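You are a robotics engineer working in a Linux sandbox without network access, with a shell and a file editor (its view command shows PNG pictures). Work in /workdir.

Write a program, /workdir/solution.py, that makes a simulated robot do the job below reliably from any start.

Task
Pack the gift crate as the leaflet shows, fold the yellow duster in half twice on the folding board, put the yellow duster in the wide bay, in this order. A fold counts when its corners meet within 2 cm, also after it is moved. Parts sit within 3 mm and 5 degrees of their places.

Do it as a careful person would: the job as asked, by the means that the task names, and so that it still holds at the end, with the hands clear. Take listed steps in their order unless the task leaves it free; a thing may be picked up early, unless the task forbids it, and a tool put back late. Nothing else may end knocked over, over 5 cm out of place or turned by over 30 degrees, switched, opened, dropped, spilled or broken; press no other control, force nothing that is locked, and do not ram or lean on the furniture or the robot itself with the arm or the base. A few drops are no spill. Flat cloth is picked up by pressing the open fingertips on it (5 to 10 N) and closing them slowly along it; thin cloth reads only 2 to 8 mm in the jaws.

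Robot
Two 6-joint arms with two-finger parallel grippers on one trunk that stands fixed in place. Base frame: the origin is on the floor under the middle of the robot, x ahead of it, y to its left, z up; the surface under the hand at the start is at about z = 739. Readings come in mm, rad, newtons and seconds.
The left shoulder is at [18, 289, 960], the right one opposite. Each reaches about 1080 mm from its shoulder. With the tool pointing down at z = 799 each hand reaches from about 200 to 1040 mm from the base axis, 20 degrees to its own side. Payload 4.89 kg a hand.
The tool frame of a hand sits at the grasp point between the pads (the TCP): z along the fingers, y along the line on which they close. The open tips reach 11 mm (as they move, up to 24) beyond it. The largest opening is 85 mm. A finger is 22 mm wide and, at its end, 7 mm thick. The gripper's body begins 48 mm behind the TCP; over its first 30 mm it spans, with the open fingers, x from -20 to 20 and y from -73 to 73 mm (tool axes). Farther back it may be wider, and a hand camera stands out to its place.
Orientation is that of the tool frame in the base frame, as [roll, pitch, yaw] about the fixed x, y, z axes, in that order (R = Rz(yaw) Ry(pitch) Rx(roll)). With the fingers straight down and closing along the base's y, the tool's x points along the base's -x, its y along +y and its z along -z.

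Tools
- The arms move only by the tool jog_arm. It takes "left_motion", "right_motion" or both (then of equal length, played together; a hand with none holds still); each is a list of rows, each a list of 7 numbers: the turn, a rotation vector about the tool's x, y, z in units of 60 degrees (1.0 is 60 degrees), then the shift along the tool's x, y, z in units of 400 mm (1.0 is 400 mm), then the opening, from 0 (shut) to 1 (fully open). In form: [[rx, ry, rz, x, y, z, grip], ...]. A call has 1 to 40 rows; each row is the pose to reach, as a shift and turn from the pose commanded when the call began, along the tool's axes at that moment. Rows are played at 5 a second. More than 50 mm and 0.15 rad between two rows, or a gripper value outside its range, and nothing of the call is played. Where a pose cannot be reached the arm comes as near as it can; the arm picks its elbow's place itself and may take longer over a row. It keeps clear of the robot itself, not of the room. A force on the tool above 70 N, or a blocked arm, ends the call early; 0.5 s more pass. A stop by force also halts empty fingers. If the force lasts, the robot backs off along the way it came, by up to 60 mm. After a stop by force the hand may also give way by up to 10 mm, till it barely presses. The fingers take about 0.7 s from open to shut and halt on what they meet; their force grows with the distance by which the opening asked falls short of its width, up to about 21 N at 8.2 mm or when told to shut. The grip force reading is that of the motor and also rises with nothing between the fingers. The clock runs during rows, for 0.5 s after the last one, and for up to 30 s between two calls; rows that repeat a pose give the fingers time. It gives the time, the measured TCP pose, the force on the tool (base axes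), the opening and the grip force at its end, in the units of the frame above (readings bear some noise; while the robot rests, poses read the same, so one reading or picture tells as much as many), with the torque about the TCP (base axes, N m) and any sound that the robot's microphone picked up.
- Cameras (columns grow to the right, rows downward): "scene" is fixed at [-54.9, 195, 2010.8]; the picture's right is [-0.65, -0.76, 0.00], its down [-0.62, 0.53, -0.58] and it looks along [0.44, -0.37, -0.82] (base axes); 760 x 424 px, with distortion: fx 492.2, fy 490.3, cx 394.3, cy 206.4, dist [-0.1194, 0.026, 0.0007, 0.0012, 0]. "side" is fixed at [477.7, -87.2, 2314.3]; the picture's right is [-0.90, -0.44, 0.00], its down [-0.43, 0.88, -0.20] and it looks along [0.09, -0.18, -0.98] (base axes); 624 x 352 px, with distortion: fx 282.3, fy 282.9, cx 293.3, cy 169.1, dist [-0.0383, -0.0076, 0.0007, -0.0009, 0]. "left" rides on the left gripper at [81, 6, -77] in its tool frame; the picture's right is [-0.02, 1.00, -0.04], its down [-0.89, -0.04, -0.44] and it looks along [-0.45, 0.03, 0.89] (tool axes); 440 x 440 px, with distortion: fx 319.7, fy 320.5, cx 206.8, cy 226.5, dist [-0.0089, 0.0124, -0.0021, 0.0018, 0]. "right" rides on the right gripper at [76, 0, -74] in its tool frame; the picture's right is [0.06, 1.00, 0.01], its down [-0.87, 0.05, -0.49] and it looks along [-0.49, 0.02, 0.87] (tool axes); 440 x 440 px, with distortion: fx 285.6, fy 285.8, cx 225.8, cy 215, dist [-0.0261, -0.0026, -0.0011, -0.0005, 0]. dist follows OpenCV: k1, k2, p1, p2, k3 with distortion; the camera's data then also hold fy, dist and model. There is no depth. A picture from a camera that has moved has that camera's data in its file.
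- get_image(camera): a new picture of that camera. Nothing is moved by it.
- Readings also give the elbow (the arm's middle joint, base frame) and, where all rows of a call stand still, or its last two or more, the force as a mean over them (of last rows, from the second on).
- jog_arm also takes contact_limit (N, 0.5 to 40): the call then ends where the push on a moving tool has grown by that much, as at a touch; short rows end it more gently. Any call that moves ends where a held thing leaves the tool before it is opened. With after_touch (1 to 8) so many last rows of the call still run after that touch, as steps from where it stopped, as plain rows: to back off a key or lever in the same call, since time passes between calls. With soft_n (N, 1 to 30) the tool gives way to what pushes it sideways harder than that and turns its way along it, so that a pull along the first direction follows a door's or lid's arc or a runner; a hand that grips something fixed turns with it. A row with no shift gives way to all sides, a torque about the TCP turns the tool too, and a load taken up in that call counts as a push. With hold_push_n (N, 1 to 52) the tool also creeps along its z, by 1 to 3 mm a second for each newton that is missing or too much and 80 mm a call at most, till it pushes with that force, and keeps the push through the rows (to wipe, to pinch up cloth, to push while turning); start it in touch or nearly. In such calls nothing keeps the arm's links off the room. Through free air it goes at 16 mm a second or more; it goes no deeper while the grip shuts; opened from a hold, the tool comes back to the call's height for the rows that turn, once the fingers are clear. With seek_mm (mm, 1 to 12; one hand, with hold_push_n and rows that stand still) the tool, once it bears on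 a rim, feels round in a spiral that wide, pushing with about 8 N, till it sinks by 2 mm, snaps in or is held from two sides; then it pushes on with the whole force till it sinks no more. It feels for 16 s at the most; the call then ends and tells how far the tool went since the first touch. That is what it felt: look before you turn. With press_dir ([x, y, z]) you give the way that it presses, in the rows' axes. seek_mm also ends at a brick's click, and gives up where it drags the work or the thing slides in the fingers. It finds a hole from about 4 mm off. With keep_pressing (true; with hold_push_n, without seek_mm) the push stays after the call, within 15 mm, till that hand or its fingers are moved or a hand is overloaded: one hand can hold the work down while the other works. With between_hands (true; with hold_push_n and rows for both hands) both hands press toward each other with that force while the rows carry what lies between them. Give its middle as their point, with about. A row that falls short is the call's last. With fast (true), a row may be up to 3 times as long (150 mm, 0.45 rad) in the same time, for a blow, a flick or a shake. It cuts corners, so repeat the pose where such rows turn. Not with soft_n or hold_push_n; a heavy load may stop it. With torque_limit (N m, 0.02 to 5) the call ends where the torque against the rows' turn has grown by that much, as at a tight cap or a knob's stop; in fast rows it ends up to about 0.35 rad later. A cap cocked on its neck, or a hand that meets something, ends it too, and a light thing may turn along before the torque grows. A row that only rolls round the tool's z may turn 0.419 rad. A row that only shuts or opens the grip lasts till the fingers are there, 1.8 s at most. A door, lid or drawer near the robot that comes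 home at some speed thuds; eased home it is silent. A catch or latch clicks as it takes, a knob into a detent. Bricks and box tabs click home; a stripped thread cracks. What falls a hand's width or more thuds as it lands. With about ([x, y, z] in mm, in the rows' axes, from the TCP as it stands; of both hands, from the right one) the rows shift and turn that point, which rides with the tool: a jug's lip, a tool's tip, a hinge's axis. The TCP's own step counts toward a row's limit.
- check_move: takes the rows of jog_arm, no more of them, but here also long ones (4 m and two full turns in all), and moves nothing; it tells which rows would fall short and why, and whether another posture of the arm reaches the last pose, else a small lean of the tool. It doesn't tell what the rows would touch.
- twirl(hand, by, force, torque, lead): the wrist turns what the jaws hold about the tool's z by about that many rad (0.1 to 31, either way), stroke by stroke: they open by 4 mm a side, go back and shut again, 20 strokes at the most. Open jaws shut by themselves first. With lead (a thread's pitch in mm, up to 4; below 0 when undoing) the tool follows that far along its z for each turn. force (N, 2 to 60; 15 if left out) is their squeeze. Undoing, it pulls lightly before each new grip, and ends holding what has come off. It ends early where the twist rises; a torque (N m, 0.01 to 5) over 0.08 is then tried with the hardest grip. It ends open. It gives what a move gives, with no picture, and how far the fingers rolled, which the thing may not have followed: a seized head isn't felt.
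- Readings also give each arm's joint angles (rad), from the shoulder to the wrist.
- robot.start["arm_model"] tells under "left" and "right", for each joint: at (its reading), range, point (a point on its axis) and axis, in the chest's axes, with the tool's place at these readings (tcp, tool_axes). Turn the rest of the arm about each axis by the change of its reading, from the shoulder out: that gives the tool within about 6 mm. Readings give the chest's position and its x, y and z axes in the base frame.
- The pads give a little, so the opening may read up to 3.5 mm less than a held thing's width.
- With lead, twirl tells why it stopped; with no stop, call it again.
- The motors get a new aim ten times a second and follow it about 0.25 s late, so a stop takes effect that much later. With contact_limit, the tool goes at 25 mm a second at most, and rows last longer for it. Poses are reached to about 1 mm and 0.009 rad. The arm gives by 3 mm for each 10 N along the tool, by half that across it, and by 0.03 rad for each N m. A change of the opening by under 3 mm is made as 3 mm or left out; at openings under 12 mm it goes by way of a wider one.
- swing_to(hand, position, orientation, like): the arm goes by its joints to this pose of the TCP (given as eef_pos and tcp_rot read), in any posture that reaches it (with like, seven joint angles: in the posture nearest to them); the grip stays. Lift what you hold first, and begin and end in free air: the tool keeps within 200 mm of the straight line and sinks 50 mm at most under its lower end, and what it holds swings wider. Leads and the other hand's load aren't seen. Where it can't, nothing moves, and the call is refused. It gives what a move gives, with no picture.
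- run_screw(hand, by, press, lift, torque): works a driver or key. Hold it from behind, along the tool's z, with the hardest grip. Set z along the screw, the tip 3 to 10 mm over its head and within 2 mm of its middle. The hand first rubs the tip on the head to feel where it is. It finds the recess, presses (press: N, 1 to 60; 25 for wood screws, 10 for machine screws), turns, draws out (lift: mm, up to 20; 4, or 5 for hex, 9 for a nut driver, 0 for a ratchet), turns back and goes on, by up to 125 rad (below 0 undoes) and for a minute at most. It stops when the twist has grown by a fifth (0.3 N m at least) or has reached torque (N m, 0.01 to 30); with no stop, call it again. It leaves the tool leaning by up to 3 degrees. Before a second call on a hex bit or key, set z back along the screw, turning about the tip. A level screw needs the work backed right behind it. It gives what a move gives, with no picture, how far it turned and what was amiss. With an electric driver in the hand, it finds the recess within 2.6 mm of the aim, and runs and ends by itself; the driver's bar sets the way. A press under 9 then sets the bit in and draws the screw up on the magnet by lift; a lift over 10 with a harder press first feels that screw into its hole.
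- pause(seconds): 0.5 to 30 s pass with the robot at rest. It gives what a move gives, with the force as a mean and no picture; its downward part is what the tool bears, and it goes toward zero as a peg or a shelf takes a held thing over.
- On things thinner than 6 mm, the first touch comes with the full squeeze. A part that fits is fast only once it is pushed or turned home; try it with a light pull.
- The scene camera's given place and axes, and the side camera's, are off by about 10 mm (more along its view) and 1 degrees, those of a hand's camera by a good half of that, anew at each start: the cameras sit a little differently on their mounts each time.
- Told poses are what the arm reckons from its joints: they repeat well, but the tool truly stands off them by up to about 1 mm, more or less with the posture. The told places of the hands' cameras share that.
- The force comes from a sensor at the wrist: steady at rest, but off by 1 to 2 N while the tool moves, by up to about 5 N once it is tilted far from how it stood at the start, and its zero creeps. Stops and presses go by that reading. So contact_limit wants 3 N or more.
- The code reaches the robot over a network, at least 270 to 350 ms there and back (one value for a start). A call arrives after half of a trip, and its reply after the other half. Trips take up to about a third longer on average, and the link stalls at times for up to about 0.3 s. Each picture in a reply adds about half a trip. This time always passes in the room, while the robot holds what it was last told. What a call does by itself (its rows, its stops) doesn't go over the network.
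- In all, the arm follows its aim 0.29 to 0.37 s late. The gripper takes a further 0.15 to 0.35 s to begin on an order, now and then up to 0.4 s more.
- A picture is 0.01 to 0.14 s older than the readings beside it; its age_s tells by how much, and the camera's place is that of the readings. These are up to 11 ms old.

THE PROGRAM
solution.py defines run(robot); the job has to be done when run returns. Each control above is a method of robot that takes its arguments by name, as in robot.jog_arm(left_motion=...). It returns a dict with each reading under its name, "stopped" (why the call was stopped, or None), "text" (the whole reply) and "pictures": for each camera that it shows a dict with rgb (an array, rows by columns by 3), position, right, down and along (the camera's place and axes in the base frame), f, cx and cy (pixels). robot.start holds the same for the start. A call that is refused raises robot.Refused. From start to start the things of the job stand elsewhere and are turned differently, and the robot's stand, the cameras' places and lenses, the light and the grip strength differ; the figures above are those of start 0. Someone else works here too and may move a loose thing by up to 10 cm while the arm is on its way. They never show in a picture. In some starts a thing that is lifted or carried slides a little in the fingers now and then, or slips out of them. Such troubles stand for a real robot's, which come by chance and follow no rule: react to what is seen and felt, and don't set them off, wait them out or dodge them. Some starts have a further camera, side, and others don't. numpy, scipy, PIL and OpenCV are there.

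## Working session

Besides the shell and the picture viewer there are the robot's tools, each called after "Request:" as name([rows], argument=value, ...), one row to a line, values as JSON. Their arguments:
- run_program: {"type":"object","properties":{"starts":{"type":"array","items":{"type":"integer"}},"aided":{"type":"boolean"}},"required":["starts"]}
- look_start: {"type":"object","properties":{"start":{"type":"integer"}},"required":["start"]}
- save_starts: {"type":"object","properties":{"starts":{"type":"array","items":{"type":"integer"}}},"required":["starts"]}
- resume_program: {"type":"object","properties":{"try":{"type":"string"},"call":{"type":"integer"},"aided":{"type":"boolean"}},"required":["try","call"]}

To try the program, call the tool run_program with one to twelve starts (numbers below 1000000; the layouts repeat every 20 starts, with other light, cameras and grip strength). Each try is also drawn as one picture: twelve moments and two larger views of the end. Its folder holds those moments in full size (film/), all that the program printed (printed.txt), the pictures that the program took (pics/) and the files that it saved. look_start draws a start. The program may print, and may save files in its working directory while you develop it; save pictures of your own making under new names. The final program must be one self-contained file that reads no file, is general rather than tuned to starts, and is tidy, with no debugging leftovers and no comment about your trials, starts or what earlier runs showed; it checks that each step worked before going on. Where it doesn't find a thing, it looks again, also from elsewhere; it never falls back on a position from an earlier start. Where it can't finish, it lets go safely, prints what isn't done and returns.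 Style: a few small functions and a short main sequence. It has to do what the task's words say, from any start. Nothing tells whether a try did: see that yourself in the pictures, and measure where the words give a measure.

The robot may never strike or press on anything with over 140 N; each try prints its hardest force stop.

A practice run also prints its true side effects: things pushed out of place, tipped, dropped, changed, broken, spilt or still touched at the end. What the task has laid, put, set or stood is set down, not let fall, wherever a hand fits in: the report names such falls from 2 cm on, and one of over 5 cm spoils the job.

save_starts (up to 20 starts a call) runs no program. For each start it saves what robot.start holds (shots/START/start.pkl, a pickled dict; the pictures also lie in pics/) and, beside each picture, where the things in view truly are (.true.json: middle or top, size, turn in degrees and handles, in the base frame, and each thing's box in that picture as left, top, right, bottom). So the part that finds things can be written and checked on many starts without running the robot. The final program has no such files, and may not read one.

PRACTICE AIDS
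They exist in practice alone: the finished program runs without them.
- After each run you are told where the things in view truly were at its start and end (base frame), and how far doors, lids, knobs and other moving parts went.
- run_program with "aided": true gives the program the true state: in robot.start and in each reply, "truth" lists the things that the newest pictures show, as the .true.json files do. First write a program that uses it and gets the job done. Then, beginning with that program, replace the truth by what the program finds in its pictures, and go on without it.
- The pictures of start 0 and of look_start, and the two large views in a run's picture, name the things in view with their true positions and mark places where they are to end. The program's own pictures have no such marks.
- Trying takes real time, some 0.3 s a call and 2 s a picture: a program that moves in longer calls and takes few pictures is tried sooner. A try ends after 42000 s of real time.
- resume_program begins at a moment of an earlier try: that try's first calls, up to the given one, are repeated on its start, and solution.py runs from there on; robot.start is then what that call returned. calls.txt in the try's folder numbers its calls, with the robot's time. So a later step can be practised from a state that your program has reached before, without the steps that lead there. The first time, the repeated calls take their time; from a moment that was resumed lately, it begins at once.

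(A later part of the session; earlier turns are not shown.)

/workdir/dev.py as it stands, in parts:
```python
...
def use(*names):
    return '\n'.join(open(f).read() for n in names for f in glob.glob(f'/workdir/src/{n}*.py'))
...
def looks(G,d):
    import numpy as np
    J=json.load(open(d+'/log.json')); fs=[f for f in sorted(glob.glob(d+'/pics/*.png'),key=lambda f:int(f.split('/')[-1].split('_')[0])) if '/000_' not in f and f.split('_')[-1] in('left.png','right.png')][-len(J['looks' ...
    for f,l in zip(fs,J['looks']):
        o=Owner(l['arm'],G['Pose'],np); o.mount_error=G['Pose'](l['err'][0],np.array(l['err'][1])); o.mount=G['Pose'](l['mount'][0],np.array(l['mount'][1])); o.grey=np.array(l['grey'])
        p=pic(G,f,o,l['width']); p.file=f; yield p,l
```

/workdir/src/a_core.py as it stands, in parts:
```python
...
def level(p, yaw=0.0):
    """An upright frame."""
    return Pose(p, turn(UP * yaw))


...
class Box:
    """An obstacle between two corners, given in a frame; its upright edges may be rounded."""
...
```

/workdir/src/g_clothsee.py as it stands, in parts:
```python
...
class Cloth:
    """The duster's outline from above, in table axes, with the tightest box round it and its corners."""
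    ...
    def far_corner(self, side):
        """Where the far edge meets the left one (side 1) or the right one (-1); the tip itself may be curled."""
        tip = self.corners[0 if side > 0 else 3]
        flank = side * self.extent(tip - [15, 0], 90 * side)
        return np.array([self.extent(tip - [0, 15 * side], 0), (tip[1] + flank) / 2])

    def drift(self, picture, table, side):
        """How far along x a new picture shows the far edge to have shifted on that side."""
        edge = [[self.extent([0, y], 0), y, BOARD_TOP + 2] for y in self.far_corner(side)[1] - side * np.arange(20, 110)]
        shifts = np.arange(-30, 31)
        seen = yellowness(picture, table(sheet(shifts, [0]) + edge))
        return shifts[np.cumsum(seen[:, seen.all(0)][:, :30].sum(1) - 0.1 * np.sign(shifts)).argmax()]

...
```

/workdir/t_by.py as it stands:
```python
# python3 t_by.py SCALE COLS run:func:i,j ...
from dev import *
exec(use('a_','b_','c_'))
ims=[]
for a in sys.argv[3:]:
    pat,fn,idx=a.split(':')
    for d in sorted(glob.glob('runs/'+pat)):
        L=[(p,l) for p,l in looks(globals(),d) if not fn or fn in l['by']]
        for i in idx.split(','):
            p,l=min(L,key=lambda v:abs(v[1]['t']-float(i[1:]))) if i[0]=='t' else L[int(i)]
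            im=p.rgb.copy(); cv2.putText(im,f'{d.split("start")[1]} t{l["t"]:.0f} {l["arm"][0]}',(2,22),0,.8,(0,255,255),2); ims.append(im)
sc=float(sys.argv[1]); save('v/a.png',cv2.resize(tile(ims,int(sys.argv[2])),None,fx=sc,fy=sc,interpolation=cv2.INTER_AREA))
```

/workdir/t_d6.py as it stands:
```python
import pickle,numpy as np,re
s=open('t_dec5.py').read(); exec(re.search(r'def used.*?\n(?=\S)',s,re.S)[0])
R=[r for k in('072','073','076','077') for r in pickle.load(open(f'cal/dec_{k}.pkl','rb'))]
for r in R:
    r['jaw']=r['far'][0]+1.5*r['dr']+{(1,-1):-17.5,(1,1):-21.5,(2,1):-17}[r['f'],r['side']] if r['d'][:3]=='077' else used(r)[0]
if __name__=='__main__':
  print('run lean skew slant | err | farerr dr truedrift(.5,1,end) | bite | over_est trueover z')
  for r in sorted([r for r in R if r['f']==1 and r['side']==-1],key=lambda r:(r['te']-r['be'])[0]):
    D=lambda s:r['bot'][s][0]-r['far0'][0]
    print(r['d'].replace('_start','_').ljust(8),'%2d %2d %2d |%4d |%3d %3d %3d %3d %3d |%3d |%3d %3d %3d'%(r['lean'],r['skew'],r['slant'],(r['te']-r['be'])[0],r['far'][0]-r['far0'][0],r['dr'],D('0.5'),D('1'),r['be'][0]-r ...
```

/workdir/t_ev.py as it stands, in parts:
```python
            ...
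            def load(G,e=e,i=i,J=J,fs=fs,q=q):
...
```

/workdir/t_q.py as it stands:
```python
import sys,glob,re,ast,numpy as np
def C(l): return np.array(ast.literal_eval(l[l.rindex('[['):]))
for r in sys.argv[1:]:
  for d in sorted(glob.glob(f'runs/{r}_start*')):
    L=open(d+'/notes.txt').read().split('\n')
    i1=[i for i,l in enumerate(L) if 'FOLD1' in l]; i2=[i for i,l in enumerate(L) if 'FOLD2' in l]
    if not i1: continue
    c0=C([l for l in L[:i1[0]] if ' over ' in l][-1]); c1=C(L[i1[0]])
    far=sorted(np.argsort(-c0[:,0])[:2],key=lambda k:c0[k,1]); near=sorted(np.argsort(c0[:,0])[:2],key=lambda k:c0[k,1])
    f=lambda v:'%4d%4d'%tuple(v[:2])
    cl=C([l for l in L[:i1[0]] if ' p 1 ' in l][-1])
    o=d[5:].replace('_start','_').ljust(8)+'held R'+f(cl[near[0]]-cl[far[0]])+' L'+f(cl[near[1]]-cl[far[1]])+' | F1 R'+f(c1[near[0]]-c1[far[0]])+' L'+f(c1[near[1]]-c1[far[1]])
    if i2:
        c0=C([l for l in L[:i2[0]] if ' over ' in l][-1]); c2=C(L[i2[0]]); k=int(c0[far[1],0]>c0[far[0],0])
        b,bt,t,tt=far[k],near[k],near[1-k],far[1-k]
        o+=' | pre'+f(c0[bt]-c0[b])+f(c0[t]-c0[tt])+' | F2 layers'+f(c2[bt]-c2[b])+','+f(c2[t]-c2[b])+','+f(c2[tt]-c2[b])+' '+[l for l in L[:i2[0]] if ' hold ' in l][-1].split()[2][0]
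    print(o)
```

Request:
run_program(starts=[152,153,154,155,156,157,158,159], aided=true)

```text
start 152: the program ran to its end; ended at 781 s after 377 calls; force stops 0; side effects: none; picture: runs/078_start152/film.png
truly, at the start (base frame, mm): long pale divider middle [787.0, -36.0, 762.0], turned -83.0 degrees; short dark divider middle [718.0, -39.0, 762.0], turned -82.0 degrees; long pale divider middle [821.0, -24.0, 762.0], turned -82.0 degrees; short dark divider middle [752.0, -34.0, 762.0], turned -82.0 degrees; name board middle [686.0, -59.0, 762.0], turned -80.0 degrees; feed bottle middle [648.0, -156.0, 781.0], turned -92.0 degrees; twine spool middle [552.0, -135.0, 769.0], turned 79.0 degrees; oil bottle middle [441.0, 40.0, 781.0], turned -143.0 degrees; seedling pot middle [507.0, -2.0, 769.0], turned -78.0 degrees; wax jar middle [622.0, 29.0, 768.0], turned 40.0 degrees; seedling pot middle [628.0, -66.0, 769.0], turned 106.0 degrees; yellow duster middle [552.0, 407.0, 759.0], its own corners [[613.0, 500.0, 759.0], [636.0, 434.0, 754.0], [448.0, 333.0, 742.0], [559.0, 476.0, 753.0]], 29% lying open; folding board top [577.0, 456.0, 742.0], turned -82.0 degrees; wide bay top [535.0, 164.0, 742.0], turned -90.0 degrees; gift crate middle [595.0, 164.0, 761.0], turned -90.0 degrees; wooden pot middle [934.0, -316.0, 1207.0], turned -80.0 degrees
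truly, at the end (base frame, mm): long pale divider middle [787.0, -36.0, 762.0], turned -83.0 degrees; short dark divider middle [718.0, -39.0, 762.0], turned -82.0 degrees; long pale divider middle [821.0, -24.0, 762.0], turned -82.0 degrees; short dark divider middle [752.0, -34.0, 762.0], turned -82.0 degrees; name board middle [686.0, -59.0, 762.0], turned -80.0 degrees; feed bottle middle [648.0, -156.0, 781.0], turned -92.0 degrees; twine spool middle [552.0, -135.0, 769.0], turned 79.0 degrees; oil bottle middle [441.0, 40.0, 781.0], turned -143.0 degrees; seedling pot middle [507.0, -2.0, 769.0], turned -78.0 degrees; wax jar middle [622.0, 29.0, 768.0], turned 40.0 degrees; seedling pot middle [628.0, -66.0, 769.0], turned 106.0 degrees; yellow duster middle [543.0, 534.0, 744.0], its own corners [[594.0, 604.0, 742.0], [591.0, 602.0, 743.0], [602.0, 600.0, 745.0], [596.0, 604.0, 746.0]], 27% lying open; folding board top [577.0, 456.0, 742.0], turned -82.0 degrees; wide bay top [535.0, 164.0, 742.0], turned -90.0 degrees

start 153: the program ran to its end; ended at 722 s after 352 calls; force stops 0; side effects: none; picture: runs/078_start153/film.png
truly, at the start (base frame, mm): long pale divider middle [829.0, 63.0, 772.0], turned -77.0 degrees; short dark divider middle [761.0, 48.0, 772.0], turned -77.0 degrees; long pale divider middle [727.0, 40.0, 772.0], turned 103.0 degrees; short dark divider middle [795.0, 56.0, 772.0], turned -77.0 degrees; name board middle [863.0, 71.0, 772.0], turned 103.0 degrees; feed bottle middle [584.0, -3.0, 792.0], turned 75.0 degrees; twine spool middle [658.0, -40.0, 780.0], turned 153.0 degrees; oil bottle middle [597.0, -100.0, 792.0], turned 27.0 degrees; seedling pot middle [533.0, -33.0, 779.0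], turned -76.0 degrees; wax jar middle [559.0, 80.0, 779.0], turned -110.0 degrees; seedling pot middle [660.0, 96.0, 779.0], turned 20.0 degrees; yellow duster middle [571.0, 527.0, 769.0], its own corners [[622.0, 634.0, 770.0], [665.0, 566.0, 757.0], [501.0, 420.0, 753.0], [473.0, 575.0, 753.0]], 37% lying open; folding board top [583.0, 531.0, 752.0], turned -77.0 degrees; wide bay top [562.0, 227.0, 753.0], turned -79.0 degrees; gift crate middle [621.0, 238.0, 771.0], turned -79.0 degrees
truly, at the end (base frame, mm): long pale divider middle [829.0, 63.0, 772.0], turned -77.0 degrees; short dark divider middle [761.0, 48.0, 772.0], turned -77.0 degrees; long pale divider middle [727.0, 40.0, 772.0], turned 103.0 degrees; short dark divider middle [795.0, 56.0, 772.0], turned -77.0 degrees; name board middle [863.0, 71.0, 772.0], turned 103.0 degrees; feed bottle middle [584.0, -3.0, 792.0], turned 75.0 degrees; twine spool middle [658.0, -40.0, 780.0], turned 153.0 degrees; oil bottle middle [597.0, -100.0, 792.0], turned 27.0 degrees; seedling pot middle [533.0, -33.0, 779.0], turned -76.0 degrees; wax jar middle [559.0, 80.0, 779.0], turned -110.0 degrees; seedling pot middle [660.0, 96.0, 779.0], turned 20.0 degrees; yellow duster middle [550.0, 563.0, 758.0], its own corners [[598.0, 640.0, 753.0], [598.0, 629.0, 755.0], [602.0, 630.0, 755.0], [595.0, 635.0, 756.0]], 25% lying open; folding board top [583.0, 531.0, 752.0], turned -77.0 degrees; wide bay top [562.0, 227.0, 753.0], turned -79.0 degrees; gift crate middle [621.0, 238.0, 771.0], turned -79.0 degrees

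start 154: the program ran to its end; ended at 789 s after 367 calls; force stops 0; side effects: none; picture: runs/078_start154/film.png
truly, at the start (base frame, mm): long pale divider middle [785.0, -79.0, 776.0], turned -86.0 degrees; short dark divider middle [713.0, -75.0, 776.0], turned -84.0 degrees; long pale divider middle [751.0, -88.0, 776.0], turned 97.0 degrees; short dark divider middle [820.0, -64.0, 776.0], turned 96.0 degrees; name board middle [677.0, -78.0, 776.0], turned -84.0 degrees; feed bottle middle [514.0, -119.0, 796.0], turned -104.0 degrees; twine spool middle [600.0, -24.0, 783.0], turned -82.0 degrees; oil bottle middle [497.0, -200.0, 796.0], turned 105.0 degrees; seedling pot middle [617.0, -189.0, 783.0], turned -56.0 degrees; wax jar middle [510.0, -30.0, 782.0], turned -107.0 degrees; seedling pot middle [606.0, -104.0, 783.0], turned -79.0 degrees; yellow duster middle [613.0, 396.0, 772.0], its own corners [[679.0, 491.0, 769.0], [695.0, 417.0, 769.0], [538.0, 304.0, 755.0], [510.0, 427.0, 755.0]], 33% lying open; folding board top [595.0, 426.0, 755.0], turned -84.0 degrees; wide bay top [555.0, 130.0, 756.0], turned -90.0 degrees; gift crate middle [616.0, 130.0, 775.0], turned -90.0 degrees; leaflet middle [955.0, 153.0, 876.0], turned -88.0 degrees
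truly, at the end (base frame, mm): long pale divider middle [785.0, -79.0, 776.0], turned -86.0 degrees; short dark divider middle [713.0, -75.0, 776.0], turned -84.0 degrees; long pale divider middle [751.0, -88.0, 776.0], turned 97.0 degrees; short dark divider middle [820.0, -64.0, 776.0], turned 96.0 degrees; name board middle [677.0, -78.0, 776.0], turned -84.0 degrees; feed bottle middle [514.0, -119.0, 796.0], turned -104.0 degrees; twine spool middle [600.0, -24.0, 783.0], turned -82.0 degrees; oil bottle middle [497.0, -200.0, 796.0], turned 105.0 degrees; seedling pot middle [617.0, -189.0, 783.0], turned -56.0 degrees; wax jar middle [510.0, -30.0, 782.0], turned -107.0 degrees; seedling pot middle [606.0, -104.0, 783.0], turned -79.0 degrees; yellow duster middle [574.0, 505.0, 758.0], its own corners [[633.0, 567.0, 755.0], [626.0, 574.0, 756.0], [636.0, 571.0, 758.0], [628.0, 572.0, 758.0]], 26% lying open; folding board top [595.0, 426.0, 755.0], turned -84.0 degrees; wide bay top [555.0, 130.0, 756.0], turned -90.0 degrees

start 155: the program ran to its end; ended at 703 s after 333 calls; force stops 0; side effects: none; picture: runs/078_start155/film.png
truly, at the start (base frame, mm): long pale divider middle [698.0, -301.0, 770.0], turned 85.0 degrees; short dark divider middle [768.0, -306.0, 770.0], turned 85.0 degrees; long pale divider middle [627.0, -286.0, 770.0], turned -95.0 degrees; short dark divider middle [733.0, -294.0, 770.0], turned 85.0 degrees; name board middle [662.0, -298.0, 770.0], turned 85.0 degrees; feed bottle middle [703.0, -430.0, 790.0], turned 36.0 degrees; twine spool middle [447.0, -239.0, 778.0], turned 125.0 degrees; oil bottle middle [426.0, -344.0, 790.0], turned -72.0 degrees; seedling pot middle [564.0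, -397.0, 777.0], turned -113.0 degrees; wax jar middle [534.0, -313.0, 777.0], turned -73.0 degrees; seedling pot middle [553.0, -202.0, 777.0], turned 85.0 degrees; yellow duster middle [627.0, 192.0, 766.0], its own corners [[680.0, 297.0, 766.0], [702.0, 228.0, 767.0], [557.0, 103.0, 750.0], [537.0, 246.0, 751.0]], 34% lying open; folding board top [637.0, 216.0, 750.0], turned -95.0 degrees; wide bay top [534.0, -64.0, 751.0], turned -92.0 degrees; wooden pot middle [812.0, -616.0, 1215.0], turned -93.0 degrees; gift crate middle [594.0, -67.0, 769.0], turned -92.0 degrees
truly, at the end (base frame, mm): long pale divider middle [698.0, -301.0, 770.0], turned 85.0 degrees; short dark divider middle [768.0, -306.0, 770.0], turned 85.0 degrees; long pale divider middle [627.0, -286.0, 770.0], turned -95.0 degrees; short dark divider middle [733.0, -294.0, 770.0], turned 85.0 degrees; name board middle [662.0, -298.0, 770.0], turned 85.0 degrees; feed bottle middle [703.0, -430.0, 790.0], turned 36.0 degrees; twine spool middle [447.0, -239.0, 778.0], turned 125.0 degrees; oil bottle middle [426.0, -344.0, 790.0], turned -72.0 degrees; seedling pot middle [564.0, -397.0, 777.0], turned -113.0 degrees; wax jar middle [534.0, -313.0, 777.0], turned -73.0 degrees; seedling pot middle [553.0, -202.0, 777.0], turned 85.0 degrees; yellow duster middle [625.0, 231.0, 755.0], its own corners [[689.0, 293.0, 750.0], [686.0, 283.0, 752.0], [692.0, 287.0, 754.0], [689.0, 289.0, 754.0]], 26% lying open; folding board top [637.0, 216.0, 750.0], turned -95.0 degrees; wide bay top [534.0, -64.0, 751.0], turned -92.0 degrees; gift crate middle [594.0, -67.0, 769.0], turned -92.0 degrees

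start 156: the program ran to its end; ended at 10 s after 8 calls; force stops 0; side effects: none; picture: runs/078_start156/film.png
truly, at the start (base frame, mm): long pale divider middle [654.0, -365.0, 756.0], turned -97.0 degrees; short dark divider middle [584.0, -356.0, 756.0], turned -97.0 degrees; long pale divider middle [689.0, -369.0, 756.0], turned -97.0 degrees; short dark divider middle [551.0, -342.0, 756.0], turned 82.0 degrees; name board middle [619.0, -360.0, 756.0], turned 83.0 degrees; feed bottle middle [376.0, -310.0, 776.0], turned -155.0 degrees; twine spool middle [460.0, -279.0, 764.0], turned -144.0 degrees; oil bottle middle [750.0, -434.0, 776.0], turned -111.0 degrees; seedling pot middle [488.0, -374.0, 763.0], turned 30.0 degrees; wax jar middle [379.0, -426.0, 763.0], turned -175.0 degrees; seedling pot middle [408.0, -368.0, 763.0], turned 59.0 degrees; yellow duster middle [565.0, 167.0, 753.0], its own corners [[657.0, 207.0, 741.0], [653.0, 131.0, 748.0], [440.0, 138.0, 736.0], [592.0, 226.0, 747.0]], 31% lying open; folding board top [582.0, 159.0, 736.0], turned -97.0 degrees; wide bay top [459.0, -123.0, 737.0], turned -101.0 degrees; gift crate middle [518.0, -134.0, 755.0], turned -101.0 degrees
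truly, at the end (base frame, mm): long pale divider middle [654.0, -365.0, 756.0], turned -97.0 degrees; short dark divider middle [584.0, -356.0, 756.0], turned -97.0 degrees; long pale divider middle [689.0, -369.0, 756.0], turned -97.0 degrees; short dark divider middle [551.0, -342.0, 756.0], turned 82.0 degrees; name board middle [619.0, -360.0, 756.0], turned 83.0 degrees; feed bottle middle [376.0, -310.0, 776.0], turned -155.0 degrees; twine spool middle [460.0, -279.0, 764.0], turned -144.0 degrees; oil bottle middle [750.0, -434.0, 776.0], turned -111.0 degrees; seedling pot middle [488.0, -374.0, 763.0], turned 30.0 degrees; wax jar middle [379.0, -426.0, 763.0], turned -175.0 degrees; seedling pot middle [408.0, -368.0, 763.0], turned 59.0 degrees; yellow duster middle [565.0, 167.0, 753.0], its own corners [[657.0, 207.0, 741.0], [653.0, 131.0, 748.0], [440.0, 138.0, 736.0], [592.0, 226.0, 747.0]], 31% lying open; folding board top [582.0, 159.0, 736.0], turned -97.0 degrees; wide bay top [459.0, -123.0, 737.0], turned -101.0 degrees; gift crate middle [518.0, -134.0, 755.0], turned -101.0 degrees

start 157: the program ran to its end; ended at 867 s after 417 calls; force stops 0; side effects: none; picture: runs/078_start157/film.png
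truly, at the start (base frame, mm): long pale divider middle [770.0, -334.0, 769.0], turned -93.0 degrees; short dark divider middle [702.0, -330.0, 769.0], turned -93.0 degrees; long pale divider middle [803.0, -336.0, 769.0], turned -93.0 degrees; short dark divider middle [736.0, -337.0, 769.0], turned -91.0 degrees; name board middle [669.0, -329.0, 769.0], turned -93.0 degrees; feed bottle middle [501.0, -344.0, 788.0], turned 110.0 degrees; twine spool middle [571.0, -255.0, 776.0], turned -96.0 degrees; oil bottle middle [473.0, -214.0, 788.0], turned -116.0 degrees; seedling pot middle [623.0, -432.0, 776.0], turned -78.0 degrees; wax jar middle [467.0, -416.0, 775.0], turned -11.0 degrees; seedling pot middle [592.0, -375.0, 776.0], turned -85.0 degrees; yellow duster middle [652.0, 225.0, 766.0], its own corners [[739.0, 288.0, 762.0], [727.0, 206.0, 754.0], [546.0, 185.0, 751.0], [614.0, 319.0, 751.0]], 35% lying open; folding board top [660.0, 182.0, 750.0], turned -93.0 degrees; wide bay top [564.0, -109.0, 751.0], turned -102.0 degrees; gift crate middle [620.0, -121.0, 768.0], turned -102.0 degrees
truly, at the end (base frame, mm): long pale divider middle [770.0, -334.0, 769.0], turned -93.0 degrees; short dark divider middle [702.0, -330.0, 769.0], turned -93.0 degrees; long pale divider middle [803.0, -336.0, 769.0], turned -93.0 degrees; short dark divider middle [736.0, -337.0, 769.0], turned -91.0 degrees; name board middle [669.0, -329.0, 769.0], turned -93.0 degrees; feed bottle middle [501.0, -344.0, 788.0], turned 110.0 degrees; twine spool middle [571.0, -255.0, 776.0], turned -96.0 degrees; oil bottle middle [473.0, -214.0, 788.0], turned -116.0 degrees; seedling pot middle [623.0, -432.0, 776.0], turned -78.0 degrees; wax jar middle [467.0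, -416.0, 775.0], turned -11.0 degrees; seedling pot middle [592.0, -375.0, 776.0], turned -85.0 degrees; yellow duster middle [637.0, 193.0, 754.0], its own corners [[700.0, 252.0, 751.0], [705.0, 247.0, 752.0], [704.0, 256.0, 753.0], [694.0, 248.0, 751.0]], 26% lying open; folding board top [660.0, 182.0, 750.0], turned -93.0 degrees; wide bay top [564.0, -109.0, 751.0], turned -102.0 degrees; gift crate middle [620.0, -121.0, 768.0], turned -102.0 degrees

start 158: the program ran to its end; ended at 694 s after 338 calls; force stops 0; side effects: none; picture: runs/078_start158/film.png
truly, at the start (base frame, mm): long pale divider middle [797.0, -71.0, 771.0], turned -78.0 degrees; short dark divider middle [722.0, -72.0, 771.0], turned -78.0 degrees; long pale divider middle [831.0, -49.0, 771.0], turned -78.0 degrees; short dark divider middle [758.0, -64.0, 771.0], turned -78.0 degrees; name board middle [685.0, -80.0, 771.0], turned -78.0 degrees; feed bottle middle [533.0, -170.0, 793.0], turned -108.0 degrees; twine spool middle [468.0, -50.0, 779.0], turned -133.0 degrees; oil bottle middle [562.0, -32.0, 793.0], turned 16.0 degrees; seedling pot middle [758.0, -198.0, 779.0], turned -172.0 degrees; wax jar middle [633.0, -210.0, 778.0], turned -98.0 degrees; seedling pot middle [607.0, -124.0, 779.0], turned 73.0 degrees; yellow duster middle [536.0, 347.0, 765.0], its own corners [[554.0, 463.0, 771.0], [609.0, 414.0, 754.0], [471.0, 249.0, 750.0], [509.0, 396.0, 769.0]], 32% lying open; folding board top [550.0, 412.0, 750.0], turned -78.0 degrees; wide bay top [556.0, 109.0, 751.0], turned -68.0 degrees; gift crate middle [615.0, 134.0, 770.0], turned -68.0 degrees; wooden pot middle [959.0, -333.0, 1213.0], turned -76.0 degrees
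truly, at the end (base frame, mm): long pale divider middle [797.0, -71.0, 771.0], turned -78.0 degrees; short dark divider middle [722.0, -72.0, 771.0], turned -78.0 degrees; long pale divider middle [831.0, -49.0, 771.0], turned -78.0 degrees; short dark divider middle [758.0, -64.0, 771.0], turned -78.0 degrees; name board middle [685.0, -80.0, 771.0], turned -78.0 degrees; feed bottle middle [533.0, -170.0, 793.0], turned -108.0 degrees; twine spool middle [468.0, -50.0, 779.0], turned -133.0 degrees; oil bottle middle [562.0, -32.0, 793.0], turned 16.0 degrees; seedling pot middle [758.0, -198.0, 779.0], turned -172.0 degrees; wax jar middle [633.0, -210.0, 778.0], turned -98.0 degrees; seedling pot middle [607.0, -124.0, 779.0], turned 73.0 degrees; yellow duster middle [542.0, 337.0, 756.0], its own corners [[588.0, 413.0, 751.0], [593.0, 396.0, 751.0], [594.0, 409.0, 752.0], [586.0, 408.0, 752.0]], 26% lying open; folding board top [550.0, 412.0, 750.0], turned -78.0 degrees; wide bay top [556.0, 109.0, 751.0], turned -68.0 degrees; gift crate middle [615.0, 134.0, 770.0], turned -68.0 degrees; leaflet middle [942.0, 204.0, 878.0], turned -68.0 degrees

start 159: the program ran to its end; ended at 726 s after 340 calls; force stops 0; side effects: none; picture: runs/078_start159/film.png
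truly, at the start (base frame, mm): long pale divider middle [810.0, -266.0, 755.0], turned -92.0 degrees; short dark divider middle [740.0, -271.0, 755.0], turned -91.0 degrees; long pale divider middle [844.0, -254.0, 755.0], turned -91.0 degrees; short dark divider middle [775.0, -271.0, 755.0], turned -91.0 degrees; name board middle [705.0, -270.0, 755.0], turned -91.0 degrees; feed bottle middle [519.0, -257.0, 775.0], turned 136.0 degrees; twine spool middle [609.0, -166.0, 763.0], turned -139.0 degrees; oil bottle middle [626.0, -239.0, 775.0], turned -83.0 degrees; seedling pot middle [738.0, -385.0, 762.0], turned -152.0 degrees; wax jar middle [662.0, -353.0, 762.0], turned -65.0 degrees; seedling pot middle [573.0, -313.0, 762.0], turned 152.0 degrees; yellow duster middle [656.0, 215.0, 751.0], its own corners [[744.0, 301.0, 750.0], [744.0, 229.0, 745.0], [563.0, 155.0, 736.0], [555.0, 273.0, 736.0]], 35% lying open; folding board top [679.0, 240.0, 736.0], turned -91.0 degrees; wide bay top [589.0, -32.0, 736.0], turned -99.0 degrees; wooden pot middle [910.0, -578.0, 1198.0], turned -89.0 degrees; gift crate middle [648.0, -41.0, 754.0], turned -99.0 degrees
truly, at the end (base frame, mm): long pale divider middle [810.0, -266.0, 755.0], turned -92.0 degrees; short dark divider middle [740.0, -271.0, 755.0], turned -91.0 degrees; long pale divider middle [844.0, -254.0, 755.0], turned -91.0 degrees; short dark divider middle [775.0, -271.0, 755.0], turned -91.0 degrees; name board middle [705.0, -270.0, 755.0], turned -91.0 degrees; feed bottle middle [519.0, -257.0, 775.0], turned 136.0 degrees; twine spool middle [609.0, -166.0, 763.0], turned -139.0 degrees; oil bottle middle [626.0, -239.0, 775.0], turned -83.0 degrees; seedling pot middle [738.0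, -385.0, 762.0], turned -152.0 degrees; wax jar middle [662.0, -353.0, 762.0], turned -65.0 degrees; seedling pot middle [573.0, -313.0, 762.0], turned 152.0 degrees; yellow duster middle [662.0, 249.0, 738.0], its own corners [[723.0, 311.0, 736.0], [721.0, 310.0, 737.0], [729.0, 309.0, 738.0], [723.0, 306.0, 739.0]], 27% lying open; folding board top [679.0, 240.0, 736.0], turned -91.0 degrees; wide bay top [589.0, -32.0, 736.0], turned -99.0 degrees; gift crate middle [648.0, -41.0, 754.0], turned -99.0 degrees
```

```bash
cd /workdir; cat runs/078_start156/notes.txt | cut -c1-250; cat > t_cy.py <<'E'
import sys,glob,numpy as np
np.set_printoptions(precision=1,suppress=True,linewidth=200)
R=[(d[-3:],*eval(l.split('CYC')[1])) for r in sys.argv[1:] for d in sorted(glob.glob(f'runs/{r}_*')) for l in open(d+'/notes.txt') if ' CYC ' in l]
for f in(1,2):
    for v in sorted({r[3] for r in R}):
        Q=[r for r in R if r[1]==f and r[3]==v]; A=np.array([r[-1] for r in Q]); D=(A-A[:,:1])[:,:,:2,0]
        if f==2: D=D.mean(2,keepdims=True)
        print(f,v,len(Q),'rise',D[:,2].mean(0),D[:,2].std(0),'fall',(D[:,-1]-D[:,2]).mean(0),(D[:,-1]-D[:,2]).std(0),'last',(D[:,-1]-D[:,-2]).mean(0),'cz',np.mean([r[5][2] for r in Q]).round(1),(D[:,-1]-D[:,2])[:,0].round().astype(int))
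for r in R:
    if r[2]==5: print(r[0],r[1],r[3],[(h[0][0],*h[1:3]) for h in r[4]],end='; ')
E
python3 t_cy.py 078; echo; python3 t_q.py 078
```

```text
9 CRASH [('run', 2261), ('take_stock', 971), ('find_table', 923)] Failed('the folding board is not to be seen')
1 A 7 rise [1.3 0.7] [1.8 1.4] fall [3.8 0.5] [3.3 1.1] last [3.1 0.5] cz 9.7 [2 9 0 5 0 8 3]
1 B 14 rise [ 1.2 -0.2] [1.9 1. ] fall [3.1 0.5] [2.2 1.7] last [2.9 0.4] cz 10.0 [2 2 7 4 0 0 7 5 1 1 4 4 3 4]
1 C 7 rise [ 1.1 -0.3] [1.5 0.9] fall [2.9 0.6] [2.  2.2] last [2.6 0.3] cz 10.0 [2 4 0 6 1 5 3]
1 D 7 rise [ 1.4 -0.3] [1.8 1.9] fall [2.3 0.1] [2.  1.2] last [1.9 0.2] cz 9.9 [1 5 0 5 0 4 2]
1 E 7 rise [1.2 0.1] [1.9 0.8] fall [3.1 0.3] [2.2 2. ] last [2.2 0.6] cz 10.0 [1 5 0 6 1 4 4]
2 A 7 rise [0.2] [0.2] fall [2.8] [3.1] last [2.5] cz 11.3 [1 2 1 8 0 7 0]
2 B 14 rise [0.] [0.1] fall [2.] [2.6] last [2.] cz 11.2 [0 0 0 0 1 2 5 5 0 0 7 6 0 1]
2 C 7 rise [0.1] [0.3] fall [1.9] [2.4] last [1.9] cz 11.2 [0 0 0 5 0 6 1]
2 D 7 rise [0.1] [0.2] fall [1.9] [2.3] last [1.9] cz 11.2 [0 0 1 5 0 6 1]
2 E 7 rise [0.1] [0.2] fall [2.3] [2.3] last [2.3] cz 11.2 [0 0 2 5 0 6 2]
152 1 B [('r', 30, -10), ('l', 45, -30)]; 152 2 B [('l', 45, -30)]; 153 1 B [('r', 30, 15), ('l', 45, -30)]; 153 2 B [('l', 45, -30)]; 154 1 B [('r', 30, -10), ('l', 45, -30)]; 154 2 B [('l', 45, -30)]; 155 1 B [('r', 45, -30), ('l', 45, -30)]; 155 2 B [('r', 30, -30)]; 157 1 B [('r', 30, -30), ('l', 55, -30)]; 157 2 B [('r', 30, -30)]; 158 1 B [('r', 45, -25), ('l', 55, -30)]; 158 2 B [('r', 45, -30)]; 159 1 B [('r', 30, -30), ('l', 45, -30)]; 159 2 B [('l', 55, -30)]; 
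078_152 held R  -9   2 L  -8  -1 | F1 R  -1   1 L   0   0 | pre  -3  -1  -4  -2 | F2 layers  -3  -2,   7  -5,   2   0 l
078_153 held R -24   8 L -11   6 | F1 R  -6   6 L  -5   3 | pre  -9  -9  -3  -6 | F2 layers  -3 -10,   1 -10,  -4  -4 l
078_154 held R  -3   7 L  -6   4 | F1 R   7   5 L   0   4 | pre  -7   9  -5   0 | F2 layers  -6   7,   3   3,  -5   5 l
078_155 held R -14   1 L  -7   2 | F1 R  -9   1 L   3  -1 | pre  -4 -11   0   2 | F2 layers  -2 -10,   4  -5,   1  -4 r
078_157 held R  -2  -6 L -18   3 | F1 R   4  -7 L  -8  -3 | pre   6   3   2  -8 | F2 layers   6   4,  11  -1,   9   8 r
078_158 held R  -9   2 L  -2   1 | F1 R -11   4 L   4   4 | pre  -7 -12  -7   2 | F2 layers   1 -17,   5  -5,  -3  -4 r
078_159 held R  -7   0 L  -9   2 | F1 R  -1   0 L   3   3 | pre  -2  -1  -3   4 | F2 layers  -2  -1,   6  -2,   0  -5 l
```

```bash
cd /workdir; python3 t_by.py .72 4 '078_start15[3458]:cycles:5' '078_start15[357]:cycles:11' '078_start156:find_table:0'
```

```text
(no output)
```

View /workdir/v/a.png

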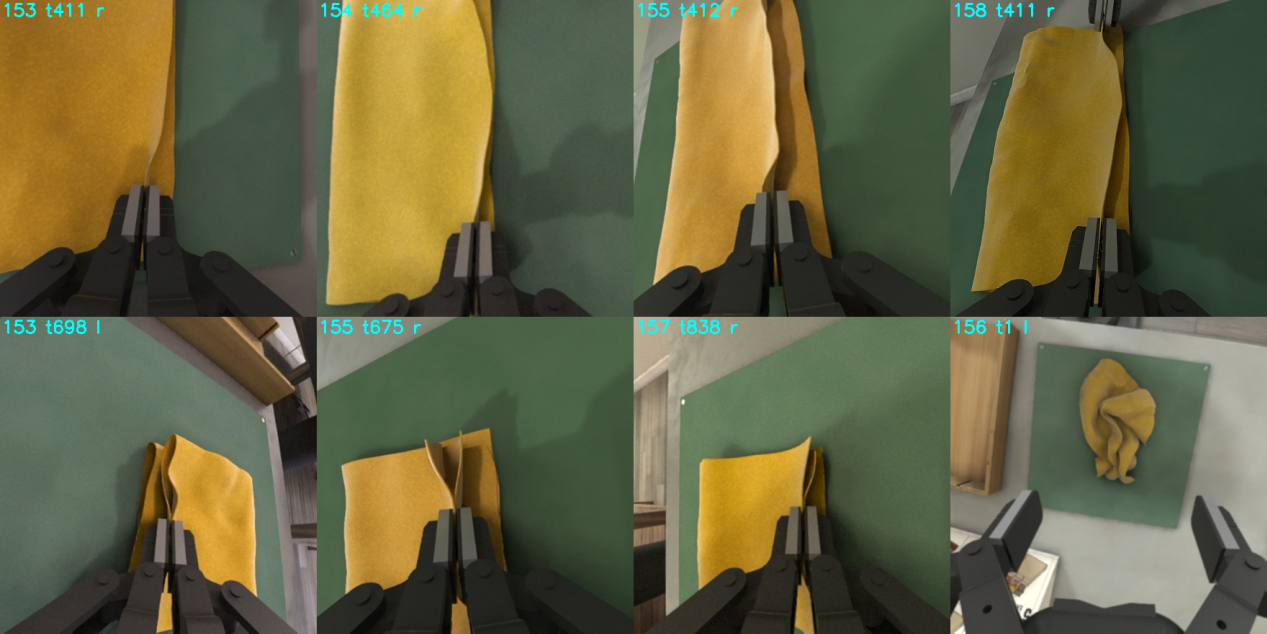

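```bash
cd /workdir && python3 - <<'E'
from t_d6 import *
D=lambda r:round(r['bot']['1'][0]-r['bot']['0.5'][0])
B={}
for r in R: B.setdefault(r['d'],{})[r['f'],r['side']]=r
o=[]
for d,v in B.items():
    a,b,c=v[1,-1],v[1,1],v.get((2,1))
    o.append((D(a),D(b),round(b['far0'][1]),round(a['far0'][1]),(c['arm'][0],D(c)) if c else None,round(a['near0'][2]+b['near0'][2])//2))
print('Rdrift Ldrift Ly Ry fold2 droop')
print('; '.join(' '.join(str(x) for x in r) for r in sorted(o,key=lambda r:r[0])).replace("'",''))
E
grep -c . /dev/null; python3 - <<'E'
import json
L=json.load(open('/workdir/runs/078_start155/log.json'))['looks']; print([t for t in L[-1]['truth'] if 'duster' in t['name']])
E
```

```text
Rdrift Ldrift Ly Ry fold2 droop
0 6 163 -90 (l, 0) -7; 0 2 134 -118 (l, 4) -7; 0 9 172 -80 (r, 4) -4; 0 1 140 -115 (r, 3) -4; 0 1 179 -83 (r, 0) -23; 0 0 177 -80 None -8; 0 5 146 -108 (l, 2) -10; 1 7 120 -141 (l, 1) -8; 1 2 171 -84 (r, 2) -8; 1 10 153 -104 (r, 4) -12; 1 6 125 -132 (l, 1) -6; 1 1 174 -79 (l, 4) -3; 2 7 151 -109 (l, 4) -11; 2 2 183 -77 (r, 5) -4; 2 5 189 -69 (r, 9) -6; 2 0 176 -80 (r, 3) -9; 2 1 146 -104 (l, 8) -2; 3 1 133 -121 (l, 8) -8; 3 16 131 -111 (l, 1) -6; 3 0 170 -86 (r, 4) -9; 3 0 150 -110 (l, 0) -4; 3 2 129 -115 (l, 6) -11; 4 0 103 -145 (l, 11) -2; 4 2 184 -74 (r, 0) -3; 5 -1 157 -98 (r, 3) -16; 5 6 133 -116 (l, 2) -12; 5 2 104 -144 (l, 4) -7; 5 0 135 -121 (r, 0) -11; 6 0 138 -120 (l, 4) -6; 7 0 193 -60 (r, 2) -16; 8 -1 159 -98 (r, 2) -7; 9 1 174 -81 (l, 3) -5; 10 1 165 -84 (l, 6) -8; 10 1 136 -116 (l, 3) -8; 11 -1 169 -86 (r, 10) -8; 11 -1 142 -117 (l, 6) -2; 11 -1 135 -118 (l, 6) -18; 11 1 182 -75 (r, 4) -5; 14 -4 119 -135 (l, 6) -1; 15 4 188 -66 (r, 8) -6; 16 0 99 -156 (l, 8) -4; 16 -3 141 -111 (r, 2) -8; 17 -1 195 -57 (r, 8) -12; 18 -3 170 -88 (l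, 7) -3; 25 5 116 -140 (l, 16) -11; 26 4 135 -115 (l, 10) -11
0
[{'name': 'yellow duster', 'centre': [625.0, 231.0, 755.0], 'corners': [[686.0, 164.0, 750.0], [689.0, 293.0, 750.0], [559.0, 298.0, 753.0], [555.0, 165.0, 752.0]], 'top_z': 778.0, 'own_corners': [[689.0, 293.0, 750.0], [686.0, 283.0, 752.0], [692.0, 287.0, 754.0], [689.0, 289.0, 754.0]], 'lies_open': 0.26}]
```

```bash
cd /workdir && python3 - <<'E'
import sys,glob,numpy as np
R=[(d[-3:],*eval(l.split('CYC')[1])) for d in sorted(glob.glob('runs/078_*')) for l in open(d+'/notes.txt') if ' CYC ' in l]
for f in(1,2):
  for s in sorted({r[0] for r in R}):
    Q=[r for r in R if r[0]==s and r[1]==f]; A=np.array([r[-1] for r in Q]); I=lambda v:' '.join('%d'%round(x) for x in v)
    print(s,f,''.join(r[3] for r in Q),'farR x',I(A[:,-1,0,0]-A[0,0,0,0]),'| y',I(A[:,-1,0,1]-A[0,0,0,1]),'| held-far x',I(A[:,-1,2,0]-A[:,-1,0,0]),'| y',I((A[:,-1,2:,1]-A[:,-1,:2,1]).mean(1)))
E
```

```text
152 1 ABCDEB farR x 2 4 6 5 5 6 | y 0 -2 -2 -3 -4 -4 | held-far x -10 -9 -9 -8 -8 -9 | y 0 0 0 0 1 1
153 1 ABCDEB farR x 12 12 10 11 11 9 | y -3 -4 -5 -6 -8 -8 | held-far x -27 -25 -24 -24 -24 -24 | y 5 5 6 6 6 6
154 1 ABCDEB farR x 0 1 1 1 2 2 | y 0 0 0 0 0 1 | held-far x -2 -2 -2 -3 -4 -3 | y 6 6 5 5 6 6
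155 1 ABCDEB farR x 10 14 14 14 13 13 | y -2 -5 -6 -8 -9 -11 | held-far x -16 -15 -13 -14 -15 -14 | y 0 1 2 2 1 2
157 1 ABCDEB farR x 0 1 3 4 6 7 | y 1 3 5 7 9 11 | held-far x -3 -4 -3 -3 -4 -2 | y -1 -1 -2 -2 -2 -2
158 1 ABCDEB farR x 8 6 6 6 6 6 | y -1 1 1 1 2 2 | held-far x -13 -10 -10 -10 -10 -9 | y 1 2 2 1 2 1
159 1 ABCDEB farR x 4 6 7 6 7 7 | y -1 -3 -5 -5 -6 -7 | held-far x -7 -6 -6 -6 -7 -7 | y 1 1 1 1 1 1
152 2 ABCDEB farR x 1 1 1 1 1 1 | y 0 0 0 0 0 0 | held-far x 2 3 3 3 2 4 | y -4 -4 -4 -4 -3 -3
153 2 ABCDEB farR x 6 6 7 7 7 7 | y -2 -2 -2 -2 -2 -2 | held-far x 0 2 0 -1 -1 -1 | y -2 -1 -2 -1 -1 -1
154 2 ABCDEB farR x 1 2 2 3 5 6 | y 0 0 0 0 0 -1 | held-far x -7 -6 -6 -5 -7 -7 | y 2 2 2 1 1 1
155 2 ABCDEB farR x 9 14 14 14 14 13 | y 2 2 4 6 7 9 | held-far x -16 -17 -15 -15 -17 -19 | y -1 -3 -3 -3 -3 -3
157 2 ABCDEB farR x 0 0 0 0 0 0 | y 0 0 0 0 0 0 | held-far x 8 9 9 8 7 7 | y 1 1 1 1 0 1
158 2 ABCDEB farR x 10 11 10 10 10 10 | y 0 -2 -3 -3 -3 -3 | held-far x -7 -10 -10 -9 -10 -10 | y 2 4 4 4 4 5
159 2 ABCDEB farR x 0 0 1 2 4 5 | y 0 0 0 0 0 0 | held-far x -3 -4 -5 -5 -6 -6 | y -4 -4 -4 -4 -4 -3
```

```bash
cd /workdir && cat > t_ld.py <<'E'
from dev import *
exec(use('a_','b_','c_','g_'))
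for d in sorted(glob.glob('runs/078_*')):
    A=list(looks(globals(),d)); R=[eval(l.split('CYC')[1]) for l in open(d+'/notes.txt') if ' CYC ' in l]; k=0; o={1:[],2:[]}
    for p,l in A:
        if 'present' in l['by']: T=level(l['table'][:3],l['table'][3]); cl=Cloth(p,T,[Box(T,[-300,-500,0],[300,-178,50])])
        if 'cycles' in l['by']:
            r=R[k]; k+=1; side=-1 if r[0]==1 else 1; c=np.array(r[-1][-1]); tr=c[0,0] if side<0 else c[:2,0].max()
            if r[1]==0: c=np.array(r[-1][0]); o[r[0]].append('(%d)'%round(cl.far_corner(side)[0]-(c[0,0] if side<0 else c[:2,0].max())))
            o[r[0]].append(round(cl.far_corner(side)[0]+cl.drift(p,T,side)-tr))
    print(d[-3:],*o[1],'|',*o[2])
E
python3 t_ld.py
```

```text
152 (4) 0 -1 -2 -1 -1 -2 | (3) 2 3 3 2 3 3
153 (5) -3 -3 -3 -3 -2 -2 | (-1) -3 -3 -2 -2 -2 -2
154 (10) 2 1 1 2 1 1 | (-1) -1 -1 -1 -1 -2 -1
155 (5) -3 -4 -4 -4 -3 -3 | (5) 1 1 1 1 1 3
156 |
157 (4) 3 2 2 2 2 1 | (8) 1 0 0 0 1 1
158 (5) -4 -5 -5 -5 -5 -5 | (3) -1 -1 -1 -1 -2 -1
159 (5) -2 -2 -2 -1 -1 -1 | (4) 0 0 0 1 1 1
```

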